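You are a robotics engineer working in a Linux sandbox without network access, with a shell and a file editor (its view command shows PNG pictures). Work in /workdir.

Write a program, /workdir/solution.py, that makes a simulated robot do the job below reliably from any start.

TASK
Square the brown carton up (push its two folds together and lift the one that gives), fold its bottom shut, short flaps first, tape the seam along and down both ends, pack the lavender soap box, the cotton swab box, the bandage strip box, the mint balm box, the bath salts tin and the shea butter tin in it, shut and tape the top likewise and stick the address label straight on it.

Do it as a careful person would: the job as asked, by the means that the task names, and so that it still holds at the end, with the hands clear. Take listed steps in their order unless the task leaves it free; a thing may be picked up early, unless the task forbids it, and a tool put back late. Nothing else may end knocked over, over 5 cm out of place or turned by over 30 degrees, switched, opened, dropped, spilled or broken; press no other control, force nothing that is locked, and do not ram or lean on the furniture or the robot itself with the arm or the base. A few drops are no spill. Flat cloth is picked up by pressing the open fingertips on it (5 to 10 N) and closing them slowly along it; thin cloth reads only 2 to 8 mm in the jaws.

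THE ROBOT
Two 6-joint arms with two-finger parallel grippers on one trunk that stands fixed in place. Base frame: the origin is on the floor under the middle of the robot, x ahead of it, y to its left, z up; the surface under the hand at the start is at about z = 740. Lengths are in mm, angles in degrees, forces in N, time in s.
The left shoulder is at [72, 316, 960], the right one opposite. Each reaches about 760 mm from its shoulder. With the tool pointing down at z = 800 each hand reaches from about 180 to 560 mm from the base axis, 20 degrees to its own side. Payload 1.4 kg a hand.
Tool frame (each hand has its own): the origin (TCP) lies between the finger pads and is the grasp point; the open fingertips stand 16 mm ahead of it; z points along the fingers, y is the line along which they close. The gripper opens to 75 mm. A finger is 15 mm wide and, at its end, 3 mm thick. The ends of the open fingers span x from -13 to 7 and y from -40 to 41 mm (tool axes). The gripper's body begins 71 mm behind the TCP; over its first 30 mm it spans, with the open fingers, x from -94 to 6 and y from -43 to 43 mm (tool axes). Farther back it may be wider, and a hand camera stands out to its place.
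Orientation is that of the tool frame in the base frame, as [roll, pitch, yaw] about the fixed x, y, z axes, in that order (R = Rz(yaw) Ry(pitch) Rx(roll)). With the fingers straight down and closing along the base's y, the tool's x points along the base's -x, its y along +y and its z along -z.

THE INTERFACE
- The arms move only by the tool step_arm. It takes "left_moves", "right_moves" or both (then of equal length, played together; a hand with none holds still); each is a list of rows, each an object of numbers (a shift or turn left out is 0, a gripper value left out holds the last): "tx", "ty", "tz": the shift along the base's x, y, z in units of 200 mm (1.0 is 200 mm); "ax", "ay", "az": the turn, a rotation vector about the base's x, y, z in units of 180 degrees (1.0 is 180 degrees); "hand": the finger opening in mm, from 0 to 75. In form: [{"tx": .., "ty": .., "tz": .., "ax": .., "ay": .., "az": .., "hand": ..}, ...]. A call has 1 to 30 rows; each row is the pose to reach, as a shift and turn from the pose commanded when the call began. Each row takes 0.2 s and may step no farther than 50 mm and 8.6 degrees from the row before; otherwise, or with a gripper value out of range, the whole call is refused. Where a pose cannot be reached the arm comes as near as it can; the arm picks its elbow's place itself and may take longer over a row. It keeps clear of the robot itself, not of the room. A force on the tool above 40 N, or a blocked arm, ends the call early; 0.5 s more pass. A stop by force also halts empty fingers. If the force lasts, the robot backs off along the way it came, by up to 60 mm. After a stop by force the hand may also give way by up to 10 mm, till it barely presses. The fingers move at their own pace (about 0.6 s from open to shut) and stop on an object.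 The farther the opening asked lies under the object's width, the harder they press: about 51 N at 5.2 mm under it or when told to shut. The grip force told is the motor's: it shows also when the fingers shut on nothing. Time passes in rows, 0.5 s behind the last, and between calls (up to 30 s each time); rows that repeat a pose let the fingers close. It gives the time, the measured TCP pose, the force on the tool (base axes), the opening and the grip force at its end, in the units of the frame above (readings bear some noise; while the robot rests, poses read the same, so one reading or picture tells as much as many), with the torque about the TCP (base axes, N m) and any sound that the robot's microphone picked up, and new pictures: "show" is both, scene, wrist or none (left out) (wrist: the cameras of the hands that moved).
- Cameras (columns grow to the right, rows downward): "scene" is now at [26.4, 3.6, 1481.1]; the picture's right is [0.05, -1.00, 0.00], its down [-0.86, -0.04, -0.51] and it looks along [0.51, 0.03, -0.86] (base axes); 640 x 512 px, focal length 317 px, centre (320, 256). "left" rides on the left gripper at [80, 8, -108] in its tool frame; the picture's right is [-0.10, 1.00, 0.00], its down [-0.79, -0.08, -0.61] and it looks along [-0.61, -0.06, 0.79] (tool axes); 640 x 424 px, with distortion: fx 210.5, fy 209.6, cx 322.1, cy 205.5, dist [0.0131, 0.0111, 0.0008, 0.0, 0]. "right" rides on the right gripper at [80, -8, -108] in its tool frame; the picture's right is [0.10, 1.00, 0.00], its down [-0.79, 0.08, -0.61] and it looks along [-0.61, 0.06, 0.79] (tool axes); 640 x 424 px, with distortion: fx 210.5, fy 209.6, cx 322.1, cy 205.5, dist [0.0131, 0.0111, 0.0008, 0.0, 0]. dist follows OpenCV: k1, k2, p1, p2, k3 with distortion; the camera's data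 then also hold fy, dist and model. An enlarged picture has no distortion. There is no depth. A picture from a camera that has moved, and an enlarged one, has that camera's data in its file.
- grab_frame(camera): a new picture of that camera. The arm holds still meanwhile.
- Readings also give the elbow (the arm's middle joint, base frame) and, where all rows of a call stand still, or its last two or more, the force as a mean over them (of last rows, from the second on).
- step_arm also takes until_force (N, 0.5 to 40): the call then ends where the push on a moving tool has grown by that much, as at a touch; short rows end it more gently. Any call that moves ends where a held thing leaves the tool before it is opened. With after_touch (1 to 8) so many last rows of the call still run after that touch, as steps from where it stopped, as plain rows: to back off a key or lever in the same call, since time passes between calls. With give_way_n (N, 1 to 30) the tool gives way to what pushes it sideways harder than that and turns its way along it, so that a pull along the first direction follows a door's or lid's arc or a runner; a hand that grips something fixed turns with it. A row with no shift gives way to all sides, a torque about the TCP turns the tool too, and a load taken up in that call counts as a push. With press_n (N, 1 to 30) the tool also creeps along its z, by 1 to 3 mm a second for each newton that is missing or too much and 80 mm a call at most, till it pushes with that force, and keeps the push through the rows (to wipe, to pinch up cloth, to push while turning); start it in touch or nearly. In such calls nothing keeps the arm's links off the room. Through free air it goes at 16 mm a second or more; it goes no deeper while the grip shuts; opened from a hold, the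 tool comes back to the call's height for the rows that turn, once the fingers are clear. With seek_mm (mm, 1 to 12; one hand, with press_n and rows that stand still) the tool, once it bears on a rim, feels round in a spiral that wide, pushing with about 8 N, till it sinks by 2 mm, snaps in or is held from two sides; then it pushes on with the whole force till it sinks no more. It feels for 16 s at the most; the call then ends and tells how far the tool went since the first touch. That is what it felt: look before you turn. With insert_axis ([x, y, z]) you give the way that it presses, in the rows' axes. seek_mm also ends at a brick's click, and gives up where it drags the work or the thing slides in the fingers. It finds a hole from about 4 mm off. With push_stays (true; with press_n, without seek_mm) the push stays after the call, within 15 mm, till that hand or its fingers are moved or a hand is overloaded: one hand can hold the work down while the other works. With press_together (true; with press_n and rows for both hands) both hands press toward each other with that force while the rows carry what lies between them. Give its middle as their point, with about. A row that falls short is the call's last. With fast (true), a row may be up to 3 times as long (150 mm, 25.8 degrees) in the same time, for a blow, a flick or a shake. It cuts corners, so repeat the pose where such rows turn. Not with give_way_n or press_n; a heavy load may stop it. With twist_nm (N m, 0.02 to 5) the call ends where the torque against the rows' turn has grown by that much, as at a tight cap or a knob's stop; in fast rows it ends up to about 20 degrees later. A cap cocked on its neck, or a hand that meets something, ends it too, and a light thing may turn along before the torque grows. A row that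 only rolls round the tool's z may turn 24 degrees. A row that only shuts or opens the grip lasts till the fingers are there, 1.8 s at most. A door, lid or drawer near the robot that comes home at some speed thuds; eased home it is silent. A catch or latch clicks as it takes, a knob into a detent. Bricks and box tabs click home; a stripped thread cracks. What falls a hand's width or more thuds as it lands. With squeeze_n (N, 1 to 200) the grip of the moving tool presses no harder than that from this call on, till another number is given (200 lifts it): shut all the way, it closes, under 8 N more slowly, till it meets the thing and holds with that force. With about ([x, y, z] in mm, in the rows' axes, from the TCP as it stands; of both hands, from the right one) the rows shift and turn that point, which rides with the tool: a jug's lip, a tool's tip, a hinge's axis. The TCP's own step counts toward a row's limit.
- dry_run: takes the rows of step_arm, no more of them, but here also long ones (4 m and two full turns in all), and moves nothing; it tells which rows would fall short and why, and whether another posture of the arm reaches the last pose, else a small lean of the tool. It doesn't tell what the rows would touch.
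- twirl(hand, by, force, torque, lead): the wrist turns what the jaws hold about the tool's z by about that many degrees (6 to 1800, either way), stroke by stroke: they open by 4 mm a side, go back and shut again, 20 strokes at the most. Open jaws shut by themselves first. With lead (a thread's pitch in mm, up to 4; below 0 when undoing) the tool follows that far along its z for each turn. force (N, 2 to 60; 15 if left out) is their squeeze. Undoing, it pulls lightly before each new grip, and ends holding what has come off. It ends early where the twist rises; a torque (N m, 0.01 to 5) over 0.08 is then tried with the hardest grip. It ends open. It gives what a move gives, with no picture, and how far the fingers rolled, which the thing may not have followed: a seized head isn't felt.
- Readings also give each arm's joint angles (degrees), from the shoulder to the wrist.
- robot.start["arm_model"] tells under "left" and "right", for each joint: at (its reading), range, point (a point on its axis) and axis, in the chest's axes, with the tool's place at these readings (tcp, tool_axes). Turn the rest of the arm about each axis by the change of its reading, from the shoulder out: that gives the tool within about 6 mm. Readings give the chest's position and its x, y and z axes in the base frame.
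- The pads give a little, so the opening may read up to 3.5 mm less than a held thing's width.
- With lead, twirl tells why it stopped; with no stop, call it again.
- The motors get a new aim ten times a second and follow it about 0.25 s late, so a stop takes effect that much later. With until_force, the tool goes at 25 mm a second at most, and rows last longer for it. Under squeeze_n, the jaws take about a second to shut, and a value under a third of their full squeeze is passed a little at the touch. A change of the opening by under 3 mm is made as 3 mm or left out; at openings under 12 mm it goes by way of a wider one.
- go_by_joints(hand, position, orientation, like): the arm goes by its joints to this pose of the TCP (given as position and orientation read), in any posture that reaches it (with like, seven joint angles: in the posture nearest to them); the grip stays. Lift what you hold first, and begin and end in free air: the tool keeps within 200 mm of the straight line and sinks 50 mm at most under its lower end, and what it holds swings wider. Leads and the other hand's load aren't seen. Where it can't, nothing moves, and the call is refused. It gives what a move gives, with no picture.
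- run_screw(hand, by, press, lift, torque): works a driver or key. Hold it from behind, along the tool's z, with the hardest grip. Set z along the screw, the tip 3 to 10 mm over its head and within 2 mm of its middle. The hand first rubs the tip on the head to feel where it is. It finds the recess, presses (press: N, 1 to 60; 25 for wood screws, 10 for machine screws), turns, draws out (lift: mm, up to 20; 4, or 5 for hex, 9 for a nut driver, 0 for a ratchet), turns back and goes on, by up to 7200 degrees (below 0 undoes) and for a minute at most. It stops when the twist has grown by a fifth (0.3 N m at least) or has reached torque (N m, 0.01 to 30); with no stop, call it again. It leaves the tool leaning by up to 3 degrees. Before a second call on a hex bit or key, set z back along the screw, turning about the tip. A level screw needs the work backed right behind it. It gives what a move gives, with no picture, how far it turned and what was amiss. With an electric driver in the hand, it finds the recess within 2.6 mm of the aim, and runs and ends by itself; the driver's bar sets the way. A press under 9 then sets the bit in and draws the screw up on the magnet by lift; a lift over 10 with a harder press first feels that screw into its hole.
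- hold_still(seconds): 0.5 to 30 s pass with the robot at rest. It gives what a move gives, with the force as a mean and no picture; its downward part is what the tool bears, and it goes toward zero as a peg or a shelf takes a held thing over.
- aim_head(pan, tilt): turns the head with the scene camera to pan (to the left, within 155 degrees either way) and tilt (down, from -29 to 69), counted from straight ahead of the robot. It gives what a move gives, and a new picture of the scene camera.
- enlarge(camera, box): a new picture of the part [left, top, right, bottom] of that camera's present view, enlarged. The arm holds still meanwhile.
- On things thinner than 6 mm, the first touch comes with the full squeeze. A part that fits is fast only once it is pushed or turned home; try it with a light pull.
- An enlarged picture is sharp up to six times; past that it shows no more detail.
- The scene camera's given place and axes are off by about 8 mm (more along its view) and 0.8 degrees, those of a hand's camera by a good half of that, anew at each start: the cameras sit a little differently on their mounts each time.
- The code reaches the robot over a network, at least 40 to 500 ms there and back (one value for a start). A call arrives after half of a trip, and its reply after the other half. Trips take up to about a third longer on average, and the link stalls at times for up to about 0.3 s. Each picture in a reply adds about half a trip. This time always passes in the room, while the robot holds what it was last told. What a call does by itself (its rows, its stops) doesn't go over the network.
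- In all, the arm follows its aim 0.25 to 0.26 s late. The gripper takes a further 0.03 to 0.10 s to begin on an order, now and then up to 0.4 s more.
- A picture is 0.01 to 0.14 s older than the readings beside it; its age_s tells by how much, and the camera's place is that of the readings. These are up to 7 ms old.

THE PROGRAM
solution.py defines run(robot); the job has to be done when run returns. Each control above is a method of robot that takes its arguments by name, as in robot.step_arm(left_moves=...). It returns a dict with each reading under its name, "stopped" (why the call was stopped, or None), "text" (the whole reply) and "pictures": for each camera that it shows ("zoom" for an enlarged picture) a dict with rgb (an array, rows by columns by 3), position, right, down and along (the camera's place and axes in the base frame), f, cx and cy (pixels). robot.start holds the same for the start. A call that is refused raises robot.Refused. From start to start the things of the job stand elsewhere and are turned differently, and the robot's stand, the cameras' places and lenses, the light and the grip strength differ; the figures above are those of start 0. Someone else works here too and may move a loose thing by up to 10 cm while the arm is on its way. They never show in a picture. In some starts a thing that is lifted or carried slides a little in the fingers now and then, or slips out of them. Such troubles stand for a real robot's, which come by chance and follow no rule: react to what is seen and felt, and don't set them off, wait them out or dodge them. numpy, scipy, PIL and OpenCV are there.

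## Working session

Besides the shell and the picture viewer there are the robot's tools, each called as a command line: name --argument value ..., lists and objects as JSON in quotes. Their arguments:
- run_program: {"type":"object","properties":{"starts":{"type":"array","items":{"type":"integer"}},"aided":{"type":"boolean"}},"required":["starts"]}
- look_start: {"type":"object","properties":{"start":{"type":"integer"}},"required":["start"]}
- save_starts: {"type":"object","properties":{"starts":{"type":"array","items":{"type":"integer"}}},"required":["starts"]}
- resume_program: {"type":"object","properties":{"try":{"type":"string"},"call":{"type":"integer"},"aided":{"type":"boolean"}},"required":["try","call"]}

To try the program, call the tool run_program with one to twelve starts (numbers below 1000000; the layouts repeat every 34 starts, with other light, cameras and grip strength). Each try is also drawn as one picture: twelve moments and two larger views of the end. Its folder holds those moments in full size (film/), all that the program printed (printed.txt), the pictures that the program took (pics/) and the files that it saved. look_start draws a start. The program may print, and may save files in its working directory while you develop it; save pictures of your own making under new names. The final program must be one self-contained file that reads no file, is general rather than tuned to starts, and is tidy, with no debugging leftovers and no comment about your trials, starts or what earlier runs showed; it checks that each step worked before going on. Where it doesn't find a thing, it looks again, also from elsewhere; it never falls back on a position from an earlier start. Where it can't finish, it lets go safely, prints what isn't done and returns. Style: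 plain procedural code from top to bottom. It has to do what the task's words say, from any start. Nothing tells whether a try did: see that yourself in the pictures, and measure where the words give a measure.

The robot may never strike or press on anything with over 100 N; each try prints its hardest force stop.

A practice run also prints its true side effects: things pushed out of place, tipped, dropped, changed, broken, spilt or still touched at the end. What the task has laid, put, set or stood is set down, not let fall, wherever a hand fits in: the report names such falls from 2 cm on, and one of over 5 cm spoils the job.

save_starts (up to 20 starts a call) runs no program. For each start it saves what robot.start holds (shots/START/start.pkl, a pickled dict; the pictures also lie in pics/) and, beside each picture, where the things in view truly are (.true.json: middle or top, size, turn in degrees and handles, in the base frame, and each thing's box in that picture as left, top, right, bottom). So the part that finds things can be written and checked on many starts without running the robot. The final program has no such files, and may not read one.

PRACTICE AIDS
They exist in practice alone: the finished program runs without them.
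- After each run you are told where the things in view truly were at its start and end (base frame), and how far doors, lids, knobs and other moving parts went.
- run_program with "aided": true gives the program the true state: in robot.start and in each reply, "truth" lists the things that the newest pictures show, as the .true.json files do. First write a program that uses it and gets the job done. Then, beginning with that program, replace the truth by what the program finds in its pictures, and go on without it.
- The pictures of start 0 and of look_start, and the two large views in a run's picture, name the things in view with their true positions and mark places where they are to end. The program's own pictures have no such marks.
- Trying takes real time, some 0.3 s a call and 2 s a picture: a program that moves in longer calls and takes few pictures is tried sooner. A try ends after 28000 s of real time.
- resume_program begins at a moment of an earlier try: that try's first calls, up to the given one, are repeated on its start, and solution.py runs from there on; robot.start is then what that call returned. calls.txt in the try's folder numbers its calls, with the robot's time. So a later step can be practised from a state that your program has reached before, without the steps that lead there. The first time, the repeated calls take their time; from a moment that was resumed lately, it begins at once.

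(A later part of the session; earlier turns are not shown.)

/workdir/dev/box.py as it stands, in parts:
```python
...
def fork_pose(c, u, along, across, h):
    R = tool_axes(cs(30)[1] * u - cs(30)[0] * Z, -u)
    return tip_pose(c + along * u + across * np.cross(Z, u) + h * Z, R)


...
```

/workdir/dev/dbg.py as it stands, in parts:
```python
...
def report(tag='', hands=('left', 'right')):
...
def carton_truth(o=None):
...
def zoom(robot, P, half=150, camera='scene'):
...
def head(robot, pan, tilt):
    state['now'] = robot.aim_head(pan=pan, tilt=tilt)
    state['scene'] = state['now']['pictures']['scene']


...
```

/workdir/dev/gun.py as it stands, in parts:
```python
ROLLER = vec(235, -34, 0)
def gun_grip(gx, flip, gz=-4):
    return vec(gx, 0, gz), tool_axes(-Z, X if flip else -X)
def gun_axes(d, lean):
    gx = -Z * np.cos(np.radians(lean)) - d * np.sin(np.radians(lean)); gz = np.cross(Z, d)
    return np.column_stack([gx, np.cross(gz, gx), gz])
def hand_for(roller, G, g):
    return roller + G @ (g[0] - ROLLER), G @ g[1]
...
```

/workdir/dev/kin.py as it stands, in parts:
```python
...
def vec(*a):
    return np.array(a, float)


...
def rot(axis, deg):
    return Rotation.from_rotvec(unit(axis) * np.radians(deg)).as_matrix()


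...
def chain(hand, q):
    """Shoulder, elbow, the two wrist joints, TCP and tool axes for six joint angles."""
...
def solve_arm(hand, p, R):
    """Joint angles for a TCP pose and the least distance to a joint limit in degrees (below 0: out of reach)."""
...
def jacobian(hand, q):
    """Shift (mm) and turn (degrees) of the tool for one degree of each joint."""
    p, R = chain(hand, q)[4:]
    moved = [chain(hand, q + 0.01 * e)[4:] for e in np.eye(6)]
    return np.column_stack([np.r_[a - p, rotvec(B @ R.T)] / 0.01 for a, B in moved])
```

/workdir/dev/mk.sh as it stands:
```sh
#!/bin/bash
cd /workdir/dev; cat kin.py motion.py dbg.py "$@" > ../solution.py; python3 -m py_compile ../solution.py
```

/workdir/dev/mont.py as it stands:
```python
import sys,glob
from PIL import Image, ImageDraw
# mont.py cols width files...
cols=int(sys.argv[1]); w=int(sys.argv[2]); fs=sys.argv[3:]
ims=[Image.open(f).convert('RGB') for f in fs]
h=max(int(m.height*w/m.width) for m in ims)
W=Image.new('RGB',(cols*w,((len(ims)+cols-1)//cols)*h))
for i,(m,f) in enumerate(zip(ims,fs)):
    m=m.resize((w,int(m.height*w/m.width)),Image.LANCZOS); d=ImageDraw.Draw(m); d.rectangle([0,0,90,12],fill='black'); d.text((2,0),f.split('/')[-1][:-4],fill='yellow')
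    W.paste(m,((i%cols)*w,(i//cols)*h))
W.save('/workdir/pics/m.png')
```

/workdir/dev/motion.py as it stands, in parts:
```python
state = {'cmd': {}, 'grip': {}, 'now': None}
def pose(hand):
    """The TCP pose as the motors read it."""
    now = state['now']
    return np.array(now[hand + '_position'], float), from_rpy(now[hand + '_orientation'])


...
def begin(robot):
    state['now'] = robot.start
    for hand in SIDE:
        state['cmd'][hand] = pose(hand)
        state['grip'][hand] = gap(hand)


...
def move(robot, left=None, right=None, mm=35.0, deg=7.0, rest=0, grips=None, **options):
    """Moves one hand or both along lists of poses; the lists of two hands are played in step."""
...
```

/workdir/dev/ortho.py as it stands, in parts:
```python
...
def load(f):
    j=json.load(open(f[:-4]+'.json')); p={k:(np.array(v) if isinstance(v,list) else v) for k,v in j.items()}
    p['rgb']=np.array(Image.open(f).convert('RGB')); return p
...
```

```bash
cd /workdir/dev; cat box.py gun.py e3.py e9.py e10.py
```

```text
PARK = {'left': (vec(200, 520, 1020), DOWN), 'right': (vec(200, -520, 1020), DOWN)}


def cs(deg):
    return np.cos(np.radians(deg)), np.sin(np.radians(deg))


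def squeeze_pose(hand, c, u, pitch, out, inward=70):
    """Open fingertips on an end wall: c is the point between the two hands, out the distance off the wall."""
    a, inw = rot(u, 90 - pitch) @ np.cross(Z, u), SIDE[hand] * u
    R = tool_axes(cs(inward)[0] * a + cs(inward)[1] * inw, inw)
    return c - (110 + out) * inw - R @ vec(6, 0, 16), R


def quarter_turn(robot, c0, u0, c1, u1, hold, lift, opening=44, p0=112):
    """Tips the carton away from the robot by a quarter turn. hold: where it is held, from its middle (forward, up)."""
    def both(c, u, turn, out, up=0):
        P = c + rot(u, -turn) @ (hold[0] * np.cross(Z, u) + hold[1] * Z) + up * Z
        return {h: squeeze_pose(h, P, u, p0 + turn, out) for h in SIDE}
    def go(way, **k):
        return move(robot, left=[w['left'] for w in way], right=[w['right'] for w in way], **k)
    go([both(c0, u0, 0, 40, 130), both(c0, u0, 0, 25)], grips={'left': opening, 'right': opening}, rest=2)
    report('beside')
    go([both(c0, u0, 0, -4)], mm=6, rest=2); report('squeezed')
    zoom(robot, c0, 260); carton_truth()
    way = []
    for t in np.linspace(0, 1, 13):
        way.append(both(c0 + (c1 - c0) * t, unit(u0 + (u1 - u0) * t), 90 * t, -4, 15 + lift * np.sin(np.pi * t)))
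    go(way[:7], mm=12, deg=4); report('half'); zoom(robot, c0, 260); carton_truth()
    go(way[7:], mm=12, deg=4); report('turned'); zoom(robot, c1, 260); carton_truth()
    go([both(c1, u1, 90, -4, -3)], mm=5, rest=2); report('down')
    go([both(c1, u1, 90, 25)], mm=8)
    move(robot, **{h: (p + 90 * Z - SIDE[h] * 50 * u1, R) for h, (p, R) in state['cmd'].items()})
    zoom(robot, c1, 260); carton_truth()


def stand_up(robot, hand, edge0, u0, depth, edge1, u1, beta=45, dip=14, short=4):
    """Takes the lying carton by its upper near flap and stands it on its far end.
    edge0, edge1: the middle of its far lower edge before and after; depth: from there to the flap's free edge."""
    s = SIDE[hand]

    def at(edge, u, turn, tool_turn, back=0, up=0):
        v = np.cross(Z, u)
        zt = cs(beta)[0] * v + s * cs(beta)[1] * u
        R = rot(u, -tool_turn) @ tool_axes(zt, -s * u)
        g = -(depth - 22) * v + 154 * Z - s * 15 * u
        return edge + rot(u, -turn) @ g - back * R[:, 2] + up * Z, R
    move(robot, **{hand: [at(edge0, u0, 0, dip + 10, 70, 70), at(edge0, u0, 0, dip, 55, 6)]}, grips={hand: 50}, rest=1)
    move(robot, **{hand: at(edge0, u0, 0, dip, 0, 8)}, mm=12, rest=1); report('at flap', [hand])
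    zoom(robot, edge0 + 100 * Z - 120 * X, 220)
    grip(robot, hand, 0, squeeze_n=30); report('gripped', [hand])
    zoom(robot, edge0 + 100 * Z - 120 * X, 220); carton_truth()
    way = []
    for t in np.linspace(0, 1, 11)[1:]:
        k = min(1, t * 1.4)
        turn = (90 - short) * t
        way.append(at(edge0 + (edge1 - edge0) * k, unit(u0 + (u1 - u0) * k), turn, max(dip, turn), 0, 28 * min(1, 4 * t, 0.3 + 4 * (1 - t))))
    move(robot, **{hand: way[:5]}, mm=15, deg=4); report('half', [hand])
    zoom(robot, edge1 + 150 * Z, 250); carton_truth()
    move(robot, **{hand: way[5:]}, mm=15, deg=4); report('up', [hand])
    move(robot, **{hand: at(edge1, u1, 90, 90 - short, 0, -5)}, mm=6, rest=1); report('down', [hand])
    zoom(robot, edge1 + 150 * Z, 250); carton_truth()
    grip(robot, hand, 40)
    move(robot, **{hand: at(edge1, u1, 90, 90 - short, 70, 0)}, mm=15)


def on_flap(hinge, inward, angle, r, off):
    """The point r from the hinge on the outer face of a flap that is folded in by angle."""
    return hinge + r * (cs(angle)[0] * Z + cs(angle)[1] * inward) + off * (cs(angle)[1] * Z - cs(angle)[0] * inward)


def short_pose(hand, c, u, angle, r=54, off=5):
    inw = SIDE[hand] * u
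    R = tool_axes(cs(32)[1] * inw - cs(32)[0] * Z + 0.25 * np.cross(Z, u), -inw)
    return tip_pose(on_flap(c - 4 * Z - 112 * inw, inw, angle, r, off), R)


def long_pose(hand, c, u, angle, r=54, off=6):
    along, inw = SIDE[hand] * u, -SIDE[hand] * np.cross(Z, u)
    R = tool_axes(cs(52)[1] * along - cs(52)[0] * Z + (0.0 if hand == 'left' else 0.35) * inw, -along)
    return tip_pose(on_flap(c - 77 * inw, inw, angle, r, off), R)


def sweep(robot, pose_of, c, u, angles, **k):
    return move(robot, **{h: [pose_of(h, c, u, a) for a in angles] for h in SIDE}, **k)


def lift(robot, h, hands=SIDE, **k):
    return move(robot, **{s: (state['cmd'][s][0] + h * Z, state['cmd'][s][1]) for s in hands}, **k)


def flat_axes(hand, u, yaw=0):
    d = rot(Z, yaw) @ (SIDE[hand] * u)
    return tool_axes(cs(50)[0] * d - cs(50)[1] * Z, Z)


def near_pose(c, u, angle, along=0, r=56, off=4):
    v = np.cross(Z, u)
    return tip_pose(on_flap(c - 77 * v + along * u, v, angle, r, off), tool_axes(cs(35)[0] * v - cs(35)[1] * Z, -Z))


def corner_pose(hand, c, u, side, angle, back=0, down=0, r=56, tilt=27):
    """The pads on a long flap's end (side 1: the far flap), the flap folded in by angle."""
    out, turn = -SIDE[hand] * u, rot(u, side * angle)
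    R = turn @ tool_axes(-cs(tilt)[0] * out - cs(tilt)[1] * Z, -Z)
    return c + side * 77 * np.cross(Z, u) + turn @ (r * Z) + 98 * out - back * R[:, 2] - down * Z, R


def crease_short(robot, c, u, see):
    def sp(h, c, u, a):
        return short_pose(h, c, u, a, r=50)
    move(robot, **{h: [up(sp(h, c, u, -25), 50), sp(h, c, u, -20)] for h in SIDE}, grips={'left': 0, 'right': 0})
    sweep(robot, sp, c, u, np.linspace(-20, 90, 12), mm=8)
    sweep(robot, sp, c, u, np.linspace(90, 128, 5), mm=6, rest=25)
    sweep(robot, sp, c, u, np.linspace(128, 30, 5), mm=20)
    lift(robot, 90)


def fork_pose(c, u, along, across, h):
    R = tool_axes(cs(30)[1] * u - cs(30)[0] * Z, -u)
    return tip_pose(c + along * u + across * np.cross(Z, u) + h * Z, R)


def fold_long(robot, c, u, see):
    v = np.cross(Z, u)
    RA = flat_axes('right', u, -6)
    def A(h, across=22, along=0):
        return tip_pose(c + across * v + along * u + h * Z, RA, (-51, 0, -20))
    def N(a, **k):
        return corner_pose('left', c, u, -1, a, tilt=21, **k)
    def F(a, **k):
        return corner_pose('left', c, u, 1, a, tilt=30, **k)
    move(robot, right=A(100), left=[N(0, back=90, down=-40), N(0, back=50)], grips={'left': 40})
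    move(robot, right=A(25), left=N(0), mm=12, rest=1)
    grip(robot, 'left', 0, squeeze_n=35)
    move(robot, right=A(-12), mm=6, rest=1); see('pressed')
    move(robot, left=[N(a, down=3) for a in np.linspace(0, 48, 7)], mm=6, deg=4, rest=1); see('near 48')
    move(robot, right=A(75), mm=12)
    move(robot, left=[N(a, down=4) for a in np.linspace(48, 76, 4)], right=A(75, -35, 30), mm=10, deg=4, rest=1); see('near 76')
    move(robot, right=A(8, -35, 30), mm=8, rest=1); see('taken')
    grip(robot, 'left', 12)
    move(robot, left=N(76, back=45, down=4), mm=10)
    move(robot, right=A(-5, -35, 30), mm=6, rest=1); see('near flat')
    move(robot, left=[N(50, back=70, down=-20), F(0, back=70, down=-10), F(0, back=45)], grips={'left': 40})
    move(robot, left=F(0), mm=12, rest=1)
    grip(robot, 'left', 0); see('far gripped')
    move(robot, left=[F(a, down=3) for a in np.linspace(0, 60, 7)], mm=6, deg=4, rest=20); see('far 60')
    move(robot, right=A(70, -35, 30), mm=12)
    move(robot, right=A(70, 0, 35), grips={'right': 44}, rest=1)
    move(robot, right=A(28, 0, 35), mm=8, rest=1); see('on both')
    grip(robot, 'left', 12)
    move(robot, left=F(60, back=45, down=3), mm=10)
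    move(robot, right=A(-8, 0, 35), mm=6, rest=1); see('both flat')
    move(robot, left=[up(F(60, back=45), 40), fork_pose(c, u, -85, 0, 60), fork_pose(c, u, -85, 0, 20)], grips={'left': 50})
    move(robot, left=fork_pose(c, u, -85, 0, -9), mm=6, rest=2); see('fork')
    move(robot, right=A(80, 0, 50), mm=12); see('held')
ROLLER = vec(235, -34, 0)
def gun_grip(gx, flip, gz=-4):
    return vec(gx, 0, gz), tool_axes(-Z, X if flip else -X)
def gun_axes(d, lean):
    gx = -Z * np.cos(np.radians(lean)) - d * np.sin(np.radians(lean)); gz = np.cross(Z, d)
    return np.column_stack([gx, np.cross(gz, gx), gz])
def hand_for(roller, G, g):
    return roller + G @ (g[0] - ROLLER), G @ g[1]
def at(origin, G, g, up=0):
    return origin + G @ g[0] + up * Z, G @ g[1]
def up(t, h):
    return t[0] + h * Z, t[1]
def run(robot):
    begin(robot)
    T = truth()
    c = vec(*T['brown carton']['centre']); c[2] = TABLE
    u = rot(Z, T['brown carton']['yaw']) @ X; v = np.cross(Z, u)
    RL = rot(v, -35) @ tool_axes(-Z, -v)
    RR = rot(v, 15) @ tool_axes(-Z, -v)
    lf, rf = c - 124 * u, c + 274 * u
    move(robot, left=[tip_pose(lf + 200 * Z, RL), tip_pose(lf + 25 * Z, RL)], right=[tip_pose(rf + 200 * Z, RR), tip_pose(rf + 25 * Z, RR)], grips={'left': 0, 'right': 0}, rest=2)
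    head(robot, 0, 58)
    move(robot, left=tip_pose(lf - 1 * Z, RL), right=tip_pose(rf + 0 * Z, RR), mm=8)
    report('down')
    move(robot, left=tip_pose(c - 110 * u - 1 * Z, RL), right=tip_pose(c + 258 * u + 1 * Z, RR), mm=4)
    report('pinch')
    zoom(robot, c + 75 * u + 40 * Z, 260); carton_truth()
    def arc(a, r=146):
        return tip_pose(c + 110 * u + r * (np.cos(np.radians(a)) * u + np.sin(np.radians(a)) * Z), RR)
    last = 0
    for a in (10, 25, 50, 90, 110):
        move(robot, right=[arc(b, 146 if b < 40 else 140) for b in np.linspace(last, a, 5)[1:]], mm=8); last = a
        report(f'arc {a}')
        zoom(robot, c + 75 * u + 40 * Z, 260); carton_truth()
    move(robot, right=[arc(b, 140) for b in (100, 90, 80, 70, 60)], mm=8)
    report('back')
    zoom(robot, c + 75 * u + 40 * Z, 260); carton_truth()
    move(robot, right=[tip_pose(c + 270 * u + 150 * Z, RR)], mm=8)
    zoom(robot, c + 75 * u + 40 * Z, 260); carton_truth()
    state['now'] = robot.hold_still(seconds=10); carton_truth()
    zoom(robot, c + 75 * u + 40 * Z, 260); carton_truth()
def run(robot):
    begin(robot)
    head(robot, 0, 58)
    u = rot(Z, -65) @ X; v = np.cross(Z, u)
    c = vec(371, -26, 912) + 77 * v
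    def see(tag):
        if tag in ('on both', 'both flat', 'fork', 'held'):
            report(tag); zoom(robot, c, 200); carton_truth()
    fold_long(robot, c, u, see)
    move(robot, right=(vec(300, -300, 1050), DOWN))
    O, G = vec(360, -289, 778), np.eye(3)
    g = gun_grip(25, False)
    def see(tag, P):
        report(tag, ['right']); zoom(robot, P, 200); print(truth().get('red tape gun'))
    move(robot, right=[at(O, G, g, 150), at(O, G, g, 50)], grips={'right': 50})
    move(robot, right=at(O, G, g), mm=12)
    grip(robot, 'right', 0, squeeze_n=200)
    move(robot, right=at(O, G, g, 110), mm=15)
    O2, G2 = vec(338, -235, 778), rot(Z, -90)
    move(robot, right=at(O2, G2, g, 110), mm=15, deg=5, rest=2)
    move(robot, right=at(O2, G2, g, 2), mm=10, rest=2); see('down', O2 - 100 * Y)
    grip(robot, 'right', 50)
    g2 = gun_grip(52, True)
    move(robot, right=[at(O2, G2, g, 70), at(O2, G2, g2, 70)]); see('above', O2 - 100 * Y)
    move(robot, right=at(O2, G2, g2), mm=12)
    grip(robot, 'right', 0); see('gripped', O2 - 100 * Y)
    move(robot, right=at(O2, G2, g2, 190), mm=15, rest=2); see('lifted', O2 - 100 * Y + 150 * Z)
    move(robot, right=hand_for(c + 190 * u - 40 * Z, gun_axes(-u, 0), g2), mm=20, deg=5, rest=2); see('ready', c + 100 * u + 30 * Z)
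def run(robot):
    begin(robot)
    u = rot(Z, -64) @ X; v = np.cross(Z, u); d = -u
    c = vec(437, 6, 914)
    g = gun_grip(52, True)
    state['cmd']['right'] = hand_for(vec(371, -26, 912) + 77 * (rot(Z, 25) @ X) + 190 * (rot(Z, -65) @ X) - 40 * Z, gun_axes(rot(Z, 115) @ X, 0), g)
    g = gun_grip(60, True)
    head(robot, -5, 55)
    def roller():
        p, R = pose('right'); G = R @ g[1].T
        r = p + G @ (ROLLER - g[0]) - c
        return vec(r @ u, r @ v, r[2])
    def see(tag, P=None, half=130):
        report(tag, ['right']); print('   roller', roller().round(0)); joints_log('right')
        if P is not None: zoom(robot, P, half)
    def H(along, h, lean, across=0):
        return hand_for(c + along * u + h * Z + across * v, gun_axes(d, lean), g)
    bias = settle(robot, 'right', H(150, 40, 0), 2)
    bias = settle(robot, 'right', H(95, 30, 15), 2); see('start', c + 60 * u)
    def press(target, dz, rounds=3):
        for _ in range(rounds):
            (p, R), (pc, Rc) = pose('right'), state['cmd']['right']
            b = (pc - p) * vec(1, 1, 0) + dz * Z, rotvec(Rc @ R.T)
            move(robot, right=shifted(target, b), mm=6, deg=2, rest=1); see(f'press {dz}')
    press(H(95, 12, 15), 0); press(H(95, 12, 15), -30); press(H(95, 12, 15), -60)
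    zoom(robot, c + 60 * u, 130)
    press(H(70, 12, 15), -60, 1); zoom(robot, c + 60 * u, 130)
    press(H(40, 12, 15), -60, 1); zoom(robot, c + 60 * u, 130)
    move(robot, right=shifted(H(40, 50, 15), bias), mm=6, deg=2, rest=1); see('up', c + 60 * u)
    move(robot, right=shifted(H(170, 60, 0), bias), mm=10, deg=3, rest=1); see('away', c + 60 * u)
```

```bash
cd /workdir; ls runs | tail -5; ls runs/040_start0 runs/040_start0/pics | head -40; cat runs/040_start0/printed.txt | cut -c1-200 | head -60; cat dev/v.sh; cat dev/col.py dev/t4.py
```

```text
036_start0
037_start0
038_start0
039_start0
040_start0
runs/040_start0:
calls.txt
film
film.png
pics
printed.txt
solution.py

runs/040_start0/pics:
220_zoom.json
220_zoom.png
221_scene.json
221_scene.png
226_zoom.json
226_zoom.png
237_zoom.json
237_zoom.png
239_zoom.json
239_zoom.png
241_zoom.json
241_zoom.png
243_zoom.json
243_zoom.png
245_zoom.json
245_zoom.png
[329.8] start | r p[ 477.  -67. 1120.] e[ -3.  -2. -26.] a[-2.  5.  1.] F[-2. -1. -5.] g22
   roller [98. -1. 28.]
   J right [[-0.36, 0.01, 0.78, 4.53, -0.82, 1.35], [0.11, 1.91, 2.73, 1.35, 0.01, 0.2]]
[332.4] press 0 | r p[ 481.  -65. 1099.] e[ 1. -0. -5.] a[0. 1. 0.] F[-1. -1.  2.] g22 heard=rip
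   roller [95. 16.  7.]
   J right [[-0.41, 0.17, -0.24, 1.37, -0.7, 0.97], [-0.32, -0.67, -0.38, -0.13, 0.15, 0.01]]
[333.8] press 0 | r p[ 476.  -65. 1100.] e[ 0.  1. -4.] a[0. 1. 0.] F[ 1.  0. -3.] g22
   roller [94.  2.  8.]
   J right [[-0.23, 0.3, 0.14, 0.15, -0.68, 0.65], [-0.03, 1.3, 1.19, 0.53, -0.02, 0.15]]
[334.9] press 0 | r p[ 477.  -67. 1099.] e[ 0.  0. -5.] a[0. 1. 0.] F[ 1.  1. -2.] g22
   roller [96. -0.  7.]
   J right [[-0.21, 0.28, 0.23, 0.08, -0.57, 0.54], [0.06, 0.89, 0.7, 0.34, -0.01, 0.14]]
[337.0] press -30 | r p[ 479.  -66. 1096.] e[ 2.  1. 23.] a[ 3. -4.  0.] F[-2.  0.  7.] g22
   roller [94. 19.  5.]
   J right [[-0.21, -0.27, -0.39, -4.15, -0.38, 0.29], [0.36, -2.92, -2.68, -1.3, -0.06, 0.01]]
[338.6] press -30 | r p[ 478.  -64. 1097.] e[ 4.  3. 23.] a[ 3. -5.  0.] F[-0.  0.  2.] g22
   roller [94.  4.  5.]
   J right [[-0.05, -0.12, 0.04, -5.46, -0.34, -0.02], [0.12, -1.16, -1.16, -0.7, -0.06, 0.04]]
[339.7] press -30 | r p[ 478.  -66. 1097.] e[ 5.  3. 23.] a[ 3. -5.  0.] F[1. 1. 2.] g22
   roller [96.  2.  5.]
   J right [[-0.17, 0.13, -0.07, -5.73, -0.58, -0.23], [0.08, -1.01, -1.28, -0.71, -0.04, -0.01]]
[341.8] press -60 | r p[ 479.  -66. 1093.] e[ 7.  3. 49.] a[ 5. -9.  0.] F[-2. -1. 12.] g22
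   roller [96. 16.  1.]
   J right [[-0.32, -0.75, -0.84, -8.75, -0.77, -0.71], [0.05, -5.26, -4.69, -2.26, -0.01, -0.19]]
[343.4] press -60 | r p[ 481.  -63. 1094.] e[11.  7. 50.] a[  5. -10.   0.] F[ 2. -0.  7.] g22
   roller [94.  8.  2.]
   J right [[-0.14, -0.13, -1.02, -9.89, -0.51, -1.06], [-0.54, -3.29, -3.71, -1.92, 0.07, -0.29]]
[344.5] press -60 | r p[ 477.  -66. 1093.] e[12.  7. 49.] a[  5. -10.   1.] F[3. 1. 8.] g22
   roller [95.  1.  1.]
   J right [[-0.2, -0.09, -1.03, -9.89, -0.76, -1.14], [-0.24, -3.4, -4.27, -2.11, 0.05, -0.2]]
[346.8] press -60 | r p[ 466.  -48. 1093.] e[12.  4. 49.] a[  4. -10.  -0.] F[ 0. -2. 10.] g22 heard=rip
   roller [75. -2.  2.]
   J right [[-0.32, -0.38, -1.01, -9.47, 0.15, -2.37], [-0.96, -4.55, -4.38, -2.12, 0.33, -0.52]]
[349.2] press -60 | r p[ 452.  -19. 1094.] e[12.  2. 50.] a[  4. -10.  -0.] F[-1. -3. 11.] g22 heard=rip
   roller [41. -1.  2.]
   J right [[-0.48, -0.81, -0.51, -9.96, -0.05, -3.55], [-0.88, -5.27, -4.68, -2.22, 0.32, -0.67]]
[354.6] up | r p[ 455.  -15. 1145.] e[ -1.   1. -21.] a[-2.  4.  0.] F[-1. -2. -3.] g22 heard=rip
   roller [42.  5. 53.]
   J right [[-0.01, 0.51, -0.05, 4.18, -0.25, 1.72], [-0.54, 1.2, 1.83, 0.89, 0.27, 0.17]]
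[359.6] away | r p[ 532. -176. 1150.] e[ -1.  -1. -23.] a[-1.  5.  0.] F[-3.  0. -6.] g22 heard=snap
   roller [170.   3.  61.]
   J right [[-0.26, 0.42, 0.38, 3.98, -0.46, 0.3], [0.38, 2.0, 2.96, 1.45, -0.21, 0.13]]
#!/bin/bash
# v.sh cols width [glob] : montage of the last run's zooms
cd /workdir; d=$(ls -dt runs/* | head -1); echo $d; python3 dev/mont.py $1 $2 $(ls $d/pics/*${3:-zoom}.png | tail -${4:-12})
exec(open('/workdir/dev/kin.py').read())
def tip_pose(tip, R, off=(0, 0, 16)):
    return tip - R @ vec(*off), R
exec(open('/workdir/dev/box.py').read())
exec(open('/workdir/dev/gun.py').read())
def seg(a,b,r,name,n=7):
    return [(a+(b-a)*t,r,name) for t in np.linspace(0,1,n)]
def arm(hand,target):
    q,m=solve_arm(hand,*target); sh,el,w1,w2,p,R=chain(hand,q)
    T=lambda *a: p+R@vec(*a)
    S=seg(sh,el,45,'upper')+seg(el,w1,44,'fore',8)+seg(w1,w2,38,'wrist',3)+seg(w2,T(-43,0,-100),32,'hand',3)
    S+=[(T(x,y,-82),24,'body') for x in (-75,-45,-15) for y in (-22,22)]+[(T(80,0,-108),17,'cam'),(T(35,0,-112),7,'cam'),(T(0,0,8),9,'tip'),(T(-12,0,-18),17,'finger'),(T(-25,0,-45),26,'finger')]
    return S,m
def gun(roller,G):
    T=lambda *a: roller+G@(vec(*a)-ROLLER)
    return [(T(129,27,z),54,'roll') for z in (0,)]+seg(T(-50,0,0),T(60,0,0),20,'handle',5)+[(T(235,-34,z),14,'roller') for z in (-15,15)]+[(T(195,0,0),30,'neck')]
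def clear(A,B):
    a=np.array([s[0] for s in A]); b=np.array([s[0] for s in B])
    D=np.linalg.norm(a[:,None]-b[None],axis=2)-np.array([s[1] for s in A])[:,None]-np.array([s[1] for s in B])[None]
    i,j=np.unravel_index(D.argmin(),D.shape)
    return D[i,j],A[i][2],B[j][2]
g=gun_grip(60,True)
def right(c,u,along,h,lean):
    G=gun_axes(-u,lean); r=c+along*u+h*Z
    S,m=arm('right',hand_for(r,G,g))
    return S+gun(r,G),m
exec(open('/workdir/dev/col.py').read())
for cx,cy,yw in ((437,0,-65),(437,-40,-65),(437,-40,-72),(480,-40,-65),(480,-80,-72),(437,-80,-78),(480,0,-55)):
  for top in (914,840):
    c=vec(cx,cy,top); u=rot(Z,yw)@X; v=np.cross(Z,u)
    best=[]
    for L in (65,80):
      Rs=[right(c,u,a,h,l) for a,h,l in ((-50,12,L),(-118,10,L),(-126,-50,L),(-140,-50,45))]
      for along in (0,30,60,90):
        for across in (-50,0):
          for lean in (0,15,30,45):
            for az in (-40,-10,-70):
              for roll in (0,-45,45):
                d=rot(Z,az)@X
                R=tool_axes(cs(lean)[1]*d-cs(lean)[0]*Z,-d)@rot(Z,roll)
                S,m=arm('left',tip_pose(c+along*u+across*v,R))
                if m<4: continue
                cl=min(clear(S,r[0]) for r in Rs)
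                best.append((round(cl[0]),cl[1:],L,along,across,lean,az,roll,int(m),int(min(r[1] for r in Rs))))
    best.sort(reverse=True); print(cx,cy,yw,top,best[0])
```

View /workdir/start0/pics/000_scene.png

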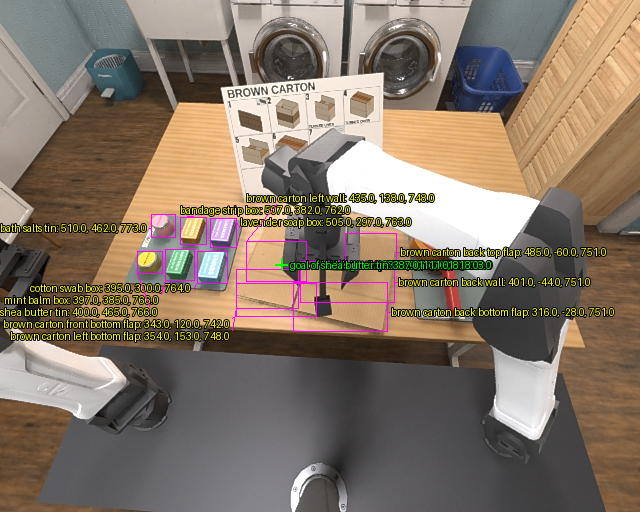

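```bash
cd /workdir; dev/v.sh 3 500 zoom 6; cat dev/gs.py | head -40
```

```text
runs/040_start0
import sys; sys.path.insert(0,'/workdir/dev')
from kin import *
ROLLER=vec(235,-34,0)
def grip_frame(alpha, gx, flip=False):
    a=np.radians(alpha)
    R=tool_axes(vec(np.sin(a),0,-np.cos(a)), vec(-np.cos(a),0,-np.sin(a))*(-1 if flip else 1))
    return vec(gx,0,0),R
def gun_axes(d,lean):
    # lean: 0 gun vertical, positive: handle leans toward the travel direction d (phi=-lean on top)
    gx=-Z*np.cos(np.radians(lean))-d*np.sin(np.radians(lean)); gz=np.cross(Z,d)
    return np.column_stack([gx,np.cross(gz,gx),gz])
def hand_for(roller,G,grip):
    return roller+G@(grip[0]-ROLLER),G@grip[1]
if __name__=='__main__':
  for hand in ('right','left'):
   for flip in (False,True):
    for alpha in (0,20,40,60):
      g=grip_frame(alpha,30 if alpha<30 else 45,flip)
      for top in (911,840):
        best=[]
        for az in range(-180,180,10):
          d=rot(Z,az)@X
          for cx in (370,420,470,520):
            for cy in (-50,0,50,100,150):
              c=vec(cx,cy,top)
              path=[(c-122*d-45*Z,0),(c-118*d+8*Z,5),(c+12*Z,30),(c+118*d+8*Z,60),(c+122*d-50*Z,65)]
              m=[margin(hand,hand_for(p,gun_axes(d,l),g)) for p,l in path]
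              best.append((round(min(m)),az,cx,cy,[round(x) for x in m]))
        best.sort(reverse=True); print(hand,flip,alpha,top,best[0])
```

View /workdir/pics/m.png

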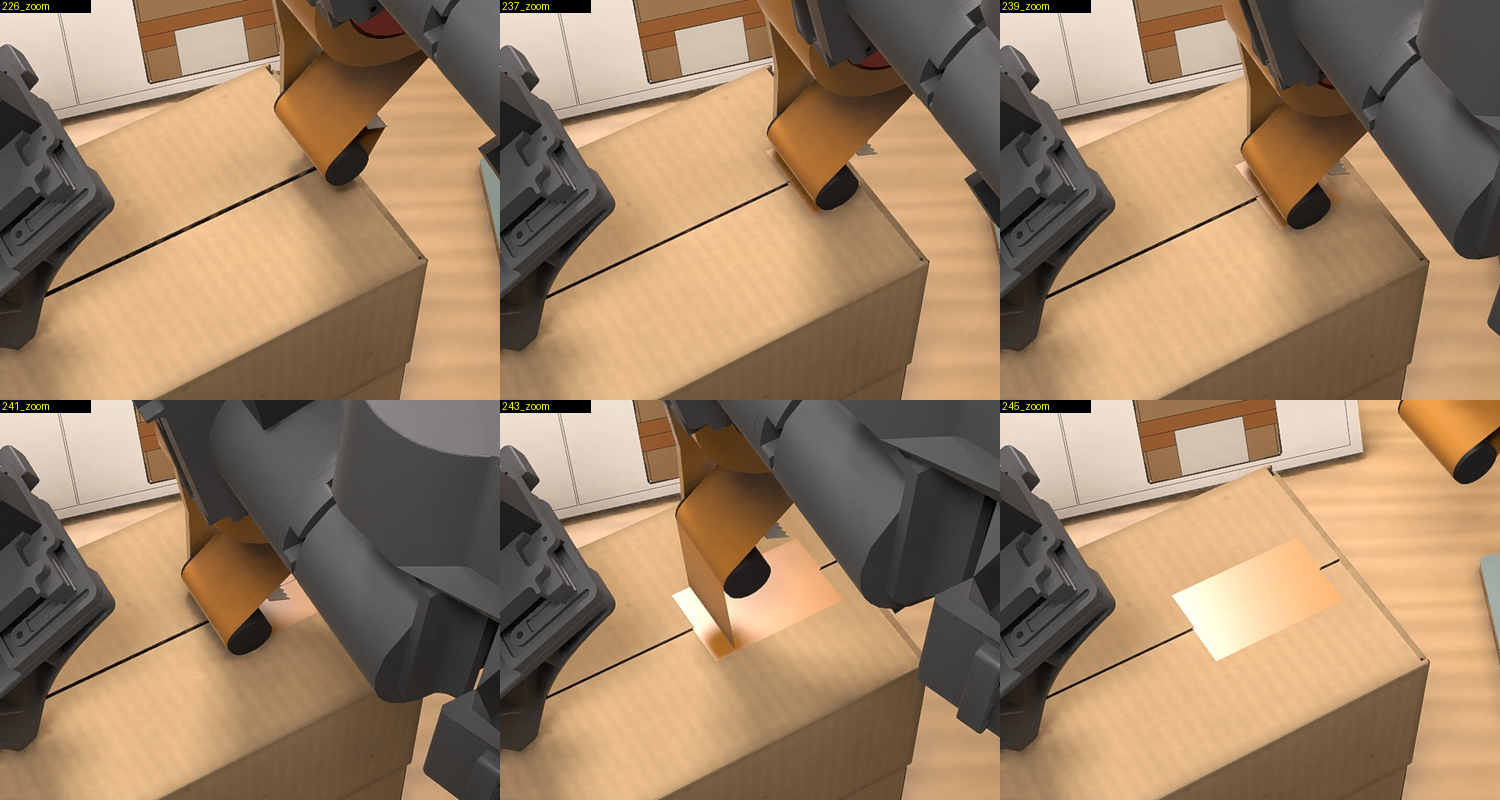

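```bash
cd /workdir; cat dev/lay.py; python3 - <<'E'
import json,glob,numpy as np
f=glob.glob('shots/0/pics/*scene*.true.json')[0]
T=json.load(open(f)); T=T['things'] if isinstance(T,dict) else T
for t in T: print({k:v for k,v in t.items() if k!='box'})
E
```

```text
import json,numpy as np,glob
for s in range(9,34):
    T={}
    for f in glob.glob(f'shots/{s}/pics/*.true.json'):
        d=json.load(open(f)); d=d['things'] if isinstance(d,dict) else d
        for x in d: T[x['name']]=x
    c=T.get('brown carton'); l=T.get('address label')
    it=np.array([v['centre'][:2] for k,v in T.items() if k.endswith(('box','tin'))])
    if c is None: m=None; yaw=None
    else:
        yaw=c['yaw']; a=np.radians(yaw); u=np.array([np.cos(a),np.sin(a)]); m=(np.array(c['centre'][:2])+75*u).round(0)
    print(s,m,yaw,'lab',l and l['centre'][:2],l and l['yaw'],'n',len(it),'x',it[:,0].min(),it[:,0].max(),'y',it[:,1].min(),it[:,1].max())
{'name': 'brown carton', 'centre': [428.0, 104.0, 742.0], 'size': [220.0, 96.0, 4.0], 'yaw': -101.0, 'tilt': 0, 'foot_top_z': [740.0, 743.0]}
{'name': 'lavender soap box', 'centre': [505.0, 297.0, 763.0], 'size': [75.0, 50.0, 28.0], 'yaw': 178.0, 'tilt': 0, 'foot_top_z': [749.0, 777.0]}
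{'name': 'brown carton inside', 'top': [387.0, 111.0, 818.0], 'size': [208.0, 138.0], 'yaw': -101.0}
{'name': 'cotton swab box', 'centre': [395.0, 300.0, 764.0], 'size': [75.0, 50.0, 30.0], 'yaw': 178.0, 'tilt': 0, 'foot_top_z': [749.0, 779.0]}
{'name': 'bandage strip box', 'centre': [507.0, 382.0, 762.0], 'size': [70.0, 45.0, 26.0], 'yaw': 178.0, 'tilt': 0, 'foot_top_z': [749.0, 775.0]}
{'name': 'mint balm box', 'centre': [397.0, 385.0, 766.0], 'size': [70.0, 40.0, 34.0], 'yaw': 178.0, 'tilt': 0, 'foot_top_z': [749.0, 783.0]}
{'name': 'bath salts tin', 'centre': [510.0, 462.0, 773.0], 'size': [46.0, 46.0, 48.0], 'yaw': 178.0, 'tilt': 0, 'foot_top_z': [749.0, 797.0]}
{'name': 'shea butter tin', 'centre': [400.0, 465.0, 766.0], 'size': [50.0, 50.0, 34.0], 'yaw': 178.0, 'tilt': 0, 'foot_top_z': [749.0, 783.0]}
{'name': 'address label', 'centre': [480.0, -398.0, 824.0], 'size': [76.0, 114.0, 0.0], 'yaw': -90.0, 'tilt': 0, 'foot_top_z': [823.0, 825.0]}
{'name': 'brown carton back bottom flap', 'centre': [316.0, -28.0, 751.0], 'handles': [[280.0, -57.0, 751.0]], 'moves': 'turns', 'axis': [-0.19, -0.98, 0.0], 'pivot': [353.0, -35.0, 751.0], 'now': 0.0, 'shut_open': [90.0, 0.0]}
{'name': 'brown carton right bottom flap', 'centre': [313.0, -63.0, 744.0], 'handles': [[288.0, -34.0, 744.0]], 'moves': 'turns', 'axis': [0.19, 0.98, -0.03], 'pivot': [351.0, -70.0, 744.0], 'now': -0.0, 'shut_open': [90.0, 0.0]}
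{'name': 'brown carton front bottom flap', 'centre': [343.0, 120.0, 742.0], 'handles': [[321.0, 160.0, 742.0]], 'moves': 'turns', 'axis': [0.19, 0.98, 0.0], 'pivot': [381.0, 113.0, 742.0], 'now': 0.0, 'shut_open': [90.0, 0.0]}
{'name': 'brown carton back wall', 'centre': [401.0, -44.0, 751.0], 'moves': 'turns', 'axis': [-0.98, 0.19, 0.0], 'pivot': [380.0, -152.0, 749.0], 'now': 178.0, 'shut_open': [90.0, 0.0]}
{'name': 'brown carton left bottom flap', 'centre': [354.0, 153.0, 748.0], 'handles': [[320.0, 135.0, 749.0]], 'moves': 'turns', 'axis': [-0.19, -0.98, 0.03], 'pivot': [391.0, 146.0, 748.0], 'now': 0.0, 'shut_open': [90.0, 0.0]}
{'name': 'brown carton left wall', 'centre': [435.0, 138.0, 748.0], 'moves': 'turns', 'axis': [-0.98, 0.19, 0.0], 'pivot': [421.0, 64.0, 749.0], 'now': 2.0, 'shut_open': [90.0, 0.0]}
{'name': 'brown carton back top flap', 'centre': [485.0, -60.0, 751.0], 'handles': [[515.0, -65.0, 751.0]], 'moves': 'turns', 'axis': [0.19, 0.98, 0.0], 'pivot': [448.0, -53.0, 751.0], 'now': 0.0, 'shut_open': [90.0, 0.0]}
```

```bash
cd /workdir; sed -i 's/range(9,34)/range(0,34)/' dev/lay.py; python3 dev/lay.py | sed 's/\.0//g'
```

```text
0 [414.  30.] -101 lab [480, -398] -90 n 6 x 395 510 y 297 465
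1 [471.  10.] -90 lab [530, -398] -90 n 6 x 535 724 y 373 523
2 [364. -22.] -82 lab [430, -448] -90 n 6 x 400 598 y 283 467
3 [380.  -4.] -81 lab [464, -433] -86 n 6 x 374 546 y 326 447
4 [438. -25.] -67 lab [530, -498] -90 n 6 x 428 620 y 270 429
5 [401. -48.] -91 lab [466, -440] -87 n 6 x 342 531 y 224 422
6 [414. -47.] -101 lab [430, -448] -90 n 6 x 347 535 y 251 449
7 [507. -16.] -96 lab [530, -448] -90 n 6 x 409 578 y 334 450
8 [459.  26.] -107 lab [480, -398] -90 n 6 x 414 543 y 361 538
9 None None lab [568, -371] -88 n 6 x 557 747 y 314 468
10 [365.  -7.] -87 lab [469, -420] -89 n 6 x 354 509 y 279 469
11 None None lab [561, -426] -88 n 6 x 425 617 y 313 473
12 [417.  39.] -91 lab [480, -348] -90 n 6 x 412 610 y 393 574
13 [370. -90.] -90 lab [430, -498] -90 n 6 x 368 564 y 212 405
14 [548. -11.] -66 lab [565, -434] -88 n 6 x 429 569 y 267 450
15 [393. -73.] -77 lab [418, -492] -87 n 6 x 419 568 y 242 430
16 [511.  62.] -78 lab [512, -378] -91 n 6 x 499 670 y 339 458
17 None None lab [464, -390] -88 n 6 x 346 522 y 386 512
18 [408. -59.] -90 lab [465, -442] -88 n 6 x 365 554 y 267 419
19 [392. -81.] -97 lab [411, -474] -93 n 6 x 388 586 y 218 397
20 [420.  91.] -82 lab [515, -350] -89 n 6 x 407 555 y 398 585
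21 None None lab [515, -330] -86 n 6 x 383 581 y 345 525
22 [377.  85.] -98 lab [414, -377] -89 n 6 x 363 551 y 369 518
23 [421.  60.] -90 lab [480, -348] -90 n 6 x 350 537 y 413 561
24 [403.  -9.] -71 lab [462, -427] -91 n 6 x 456 604 y 286 473
25 [ 325. -113.] -85 lab [430, -498] -90 n 6 x 360 485 y 195 369
26 None None lab [566, -317] -86 n 6 x 563 746 y 359 558
27 [498. -31.] -76 lab [520, -426] -87 n 6 x 474 615 y 294 477
28 [492. -50.] -97 lab [593, -451] -89 n 6 x 424 563 y 229 412
29 [464.  45.] -97 lab [580, -398] -90 n 6 x 454 622 y 336 451
30 [421. -90.] -90 lab [480, -498] -90 n 6 x 437 622 y 288 432
31 [498. -25.] -83 lab [565, -426] -90 n 6 x 446 630 y 294 436
32 [404.  81.] -85 lab [464, -380] -93 n 6 x 333 459 y 352 527
33 [465. -54.] -113 lab [530, -498] -90 n 6 x 478 674 y 218 389
```

```bash
cd /workdir/dev; cat >> gun.py <<'E'
STIFF = vec(200, 350, 225, 14, 12, 10)
GUN_MIDDLE, GUN_WEIGHT = vec(108, 16, 0), 4.2
def braced(hand, target, loads):
    """The command that brings the soft arm onto the target under loads, given as (place, force on the tool)."""
    p, R = target
    q = solve_arm(hand, p, R)[0]
    load = np.r_[sum(f for _, f in loads), sum(np.cross(at - p, f) for at, f in loads) * np.pi / 180]
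    torque = jacobian(hand, q).T @ load * 0.18 / np.pi
    return chain(hand, q - np.degrees(torque / STIFF))[4:]
E
cat > e11.py <<'E'
def run(robot):
    begin(robot)
    u = rot(Z, -64) @ X; v = np.cross(Z, u); d = -u
    c = vec(437, 6, 914)
    g = gun_grip(52, True)
    state['cmd']['right'] = hand_for(vec(371, -26, 912) + 77 * (rot(Z, 25) @ X) + 190 * (rot(Z, -65) @ X) - 40 * Z, gun_axes(rot(Z, 115) @ X, 0), g)
    state['cmd']['left'] = fork_pose(vec(371, -26, 912) + 77 * (rot(Z, 25) @ X), rot(Z, -65) @ X, -85, 0, -9)
    g = gun_grip(60, True)
    head(robot, -5, 55)
    def roller():
        p, R = pose('right'); G = R @ g[1].T
        r = p + G @ (ROLLER - g[0]) - c
        return vec(r @ u, r @ v, r[2], np.degrees(np.arctan2(G[:, 0] @ u, -G[2, 0])))
    def see(tag, P=None, half=130):
        report(tag, ['right']); print('   roller', roller().round(0))
        if P is not None: zoom(robot, P, half); carton_truth()
    def H(along, h, lean, fu=0, fz=0, across=0):
        r, G = c + along * u + h * Z + across * v, gun_axes(d, lean)
        return braced('right', hand_for(r, G, g), [(r + G @ (GUN_MIDDLE - ROLLER), -GUN_WEIGHT * Z), (r, fu * u + fz * Z)])
    def go(*way, mm=8, rest=1):
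        return move(robot, right=[H(*w) for w in way], mm=mm, deg=3, rest=rest)
    go((150, 30, 0), mm=15); see('free', c + 90 * u)
    go((150, -55, 0), mm=15); see('low')
    go((126, -55, 0)); see('near')
    go((126, -55, 0, 8)); see('wall', c + 90 * u)
    go((126, -30, 0, 8, -3)); see('wall up')
    go((126, -6, 0, 8, -3)); see('wall top', c + 90 * u)
    go((126, -2, 0, 2, -3), (124, 8, 0, 2, -2), (114, 14, 0, 3, 0), (106, 12, 0, 3, 0)); see('corner', c + 90 * u)
    go((106, 12, 0, 3, 8)); see('top')
    go((10, 12, 10, 3, 8)); see('mid', c + 50 * u)
E
./mk.sh box.py gun.py e11.py
```

```text
(no output)
```

resume_program --try "038_start0" --call 184 --aided true

```text
start 0: the program ran to its end; ended at 345 s after 15 calls; force stops 0; side effects: cp gun is still touched; care carton back bottom is still touched; care carton front bottom is still touched; picture: runs/041_start0/film.png
truly, at the start (base frame, mm): brown carton middle [428.0, 104.0, 742.0], turned -101.0 degrees; lavender soap box middle [505.0, 297.0, 763.0], turned 178.0 degrees; brown carton inside top [387.0, 111.0, 818.0], turned -101.0 degrees; cotton swab box middle [395.0, 300.0, 764.0], turned 178.0 degrees; bandage strip box middle [507.0, 382.0, 762.0], turned 178.0 degrees; mint balm box middle [397.0, 385.0, 766.0], turned 178.0 degrees; bath salts tin middle [510.0, 462.0, 773.0], turned 178.0 degrees; shea butter tin middle [400.0, 465.0, 766.0], turned 178.0 degrees; address label middle [480.0, -398.0, 824.0], turned -90.0 degrees; brown carton back bottom flap middle [316.0, -28.0, 751.0], turned to 0.0 degrees (shut 90.0, open 0.0); brown carton right bottom flap middle [313.0, -63.0, 744.0], turned to -0.0 degrees (shut 90.0, open 0.0); brown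 carton front bottom flap middle [343.0, 120.0, 742.0], turned to 0.0 degrees (shut 90.0, open 0.0); brown carton back wall middle [401.0, -44.0, 751.0], turned to 178.0 degrees (shut 90.0, open 0.0); brown carton left bottom flap middle [354.0, 153.0, 748.0], turned to 0.0 degrees (shut 90.0, open 0.0); brown carton left wall middle [435.0, 138.0, 748.0], turned to 2.0 degrees (shut 90.0, open 0.0); brown carton back top flap middle [485.0, -60.0, 751.0], turned to 0.0 degrees (shut 90.0, open 0.0)
truly, at the end (base frame, mm): brown carton middle [368.0, -28.0, 864.0], turned -64.0 degrees; lavender soap box middle [505.0, 297.0, 763.0], turned 178.0 degrees; brown carton inside top [437.0, 6.0, 906.0], turned -64.0 degrees; cotton swab box middle [395.0, 300.0, 764.0], turned 178.0 degrees; bandage strip box middle [507.0, 382.0, 762.0], turned 178.0 degrees; mint balm box middle [397.0, 385.0, 766.0], turned 178.0 degrees; bath salts tin middle [510.0, 462.0, 773.0], turned 178.0 degrees; shea butter tin middle [400.0, 465.0, 766.0], turned 178.0 degrees; address label middle [480.0, -398.0, 824.0], turned -90.0 degrees; brown carton left bottom flap middle [404.0, 71.0, 908.0], turned to 90.0 degrees (shut 90.0, open 0.0); red tape gun middle [440.0, -14.0, 1072.0], turned -51.0 degrees; brown carton left wall middle [388.0, 106.0, 864.0], turned to 89.5 degrees (shut 90.0, open 0.0); brown carton back bottom flap middle [472.0, 22.0, 912.0], turned to 89.5 degrees (shut 90.0, open 0.0); brown carton front bottom flap middle [402.0, -11.0, 912.0], turned to 90.3 degrees (shut 90.0, open 0.0); brown carton back wall middle [506.0, 39.0, 864.0], turned to 90.5 degrees (shut 90.0, open 0.0); brown carton left top flap middle [388.0, 105.0, 782.0], turned to 1.0 degrees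 (shut 90.0, open 0.0)
truly, parts that move: brown carton back bottom flap turns from 90 (shut) to 0 (open) degrees: 0 at the start, 0 to 89.5 on the way, 89.5 at the end; brown carton right bottom flap turns from 90 (shut) to 0 (open) degrees: -0 at the start, -0 to -0 on the way, -0 at the end; brown carton front bottom flap turns from 90 (shut) to 0 (open) degrees: 0 at the start, 0 to 90.3 on the way, 90.3 at the end; brown carton back wall turns from 90 (shut) to 0 (open) degrees: 178 at the start, 90.5 to 178 on the way, 90.5 at the end; brown carton left bottom flap turns from 90 (shut) to 0 (open) degrees: 0 at the start, 0 to 90 on the way, 90 at the end; brown carton left wall turns from 90 (shut) to 0 (open) degrees: 2 at the start, 2 to 89.5 on the way, 89.5 at the end; brown carton back top flap turns from 90 (shut) to 0 (open) degrees: 0 at the start, 0 to 0 on the way, 0 at the end; brown carton left top flap turns from 90 (shut) to 0 (open) degrees: 1 at the start, 1 to 1 on the way, 1 at the end
[325.2] free | r p[ 522. -157. 1120.] e[ -2.   0. -23.] a[0. 5. 1.] F[-2.  0. -6.] g22
   roller [148.   1.  31.  -1.]
   T: c[368.0, -28.0, 864.0] y-64.0 t90 sz[220.0, 96.0, 4.0] lbf=90 lw=89 bbf=89 fbf=90 bw=91 ltf=1 
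[327.7] low | r p[ 521. -158. 1033.] e[ -3.  -1. -24.] a[-0.  6.  0.] F[-3.  0. -2.] g22
   roller [148.  -2. -56.  -1.]
[329.4] near | r p[ 512. -137. 1032.] e[ -2.  -2. -25.] a[-1.  5.  0.] F[ 4.  0. -5.] g22
   roller [127.  -1. -57.  -0.]
[331.4] wall | r p[ 510. -132. 1032.] e[ 13. -27. -20.] a[-9. -1. -7.] F[ 4. -7. -3.] g22
   roller [120.  -1. -57.  -1.]
   T: c[368.0, -28.0, 864.0] y-64.0 t90 sz[220.0, 96.0, 4.0] lbf=90 lw=89 bbf=89 fbf=90 bw=91 ltf=1 
[333.9] wall up | r p[ 512. -132. 1068.] e[ 15. -27. -25.] a[-9.  0. -7.] F[ 3. -7. -7.] g22 heard=rip
   roller [121.  10. -21.  -1.]
[335.6] wall top | r p[ 496. -106. 1093.] e[ -2.  -1. -24.] a[-2.  4.  0.] F[ 0. -0. -6.] g22 heard=rip
   roller [ 64.  -2.  12. -10.]
   T: c[368.0, -28.0, 864.0] y-64.0 t90 sz[220.0, 96.0, 4.0] lbf=90 lw=90 bbf=89 fbf=90 bw=90 ltf=1 
[338.2] corner | r p[ 497. -106. 1102.] e[ -2.  -0. -22.] a[-1.  4.  1.] F[ 4.  1. -3.] g22
   roller [82. -2. 16. -4.]
   T: c[368.0, -28.0, 864.0] y-64.0 t90 sz[220.0, 96.0, 4.0] lbf=90 lw=90 bbf=89 fbf=90 bw=90 ltf=1 
[340.7] top | r p[ 495. -107. 1093.] e[ 2.  2. 13.] a[ 3. -2.  0.] F[-2. -2.  2.] g22 heard=rip
   roller [82. -8.  6. -4.]
[344.8] mid | r p[ 440.    5. 1099.] e[ 2. -0. 12.] a[ 3. -2. -0.] F[-1. -3.  2.] g22 heard=rip, rip, rip
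   roller [-12.  -4.   8.   6.]
   T: c[368.0, -28.0, 864.0] y-64.0 t90 sz[220.0, 96.0, 4.0] lbf=90 lw=90 bbf=90 fbf=90 bw=90 ltf=1
```

```bash
cd /workdir; dev/v.sh 3 500 zoom 6
```

```text
runs/041_start0
```

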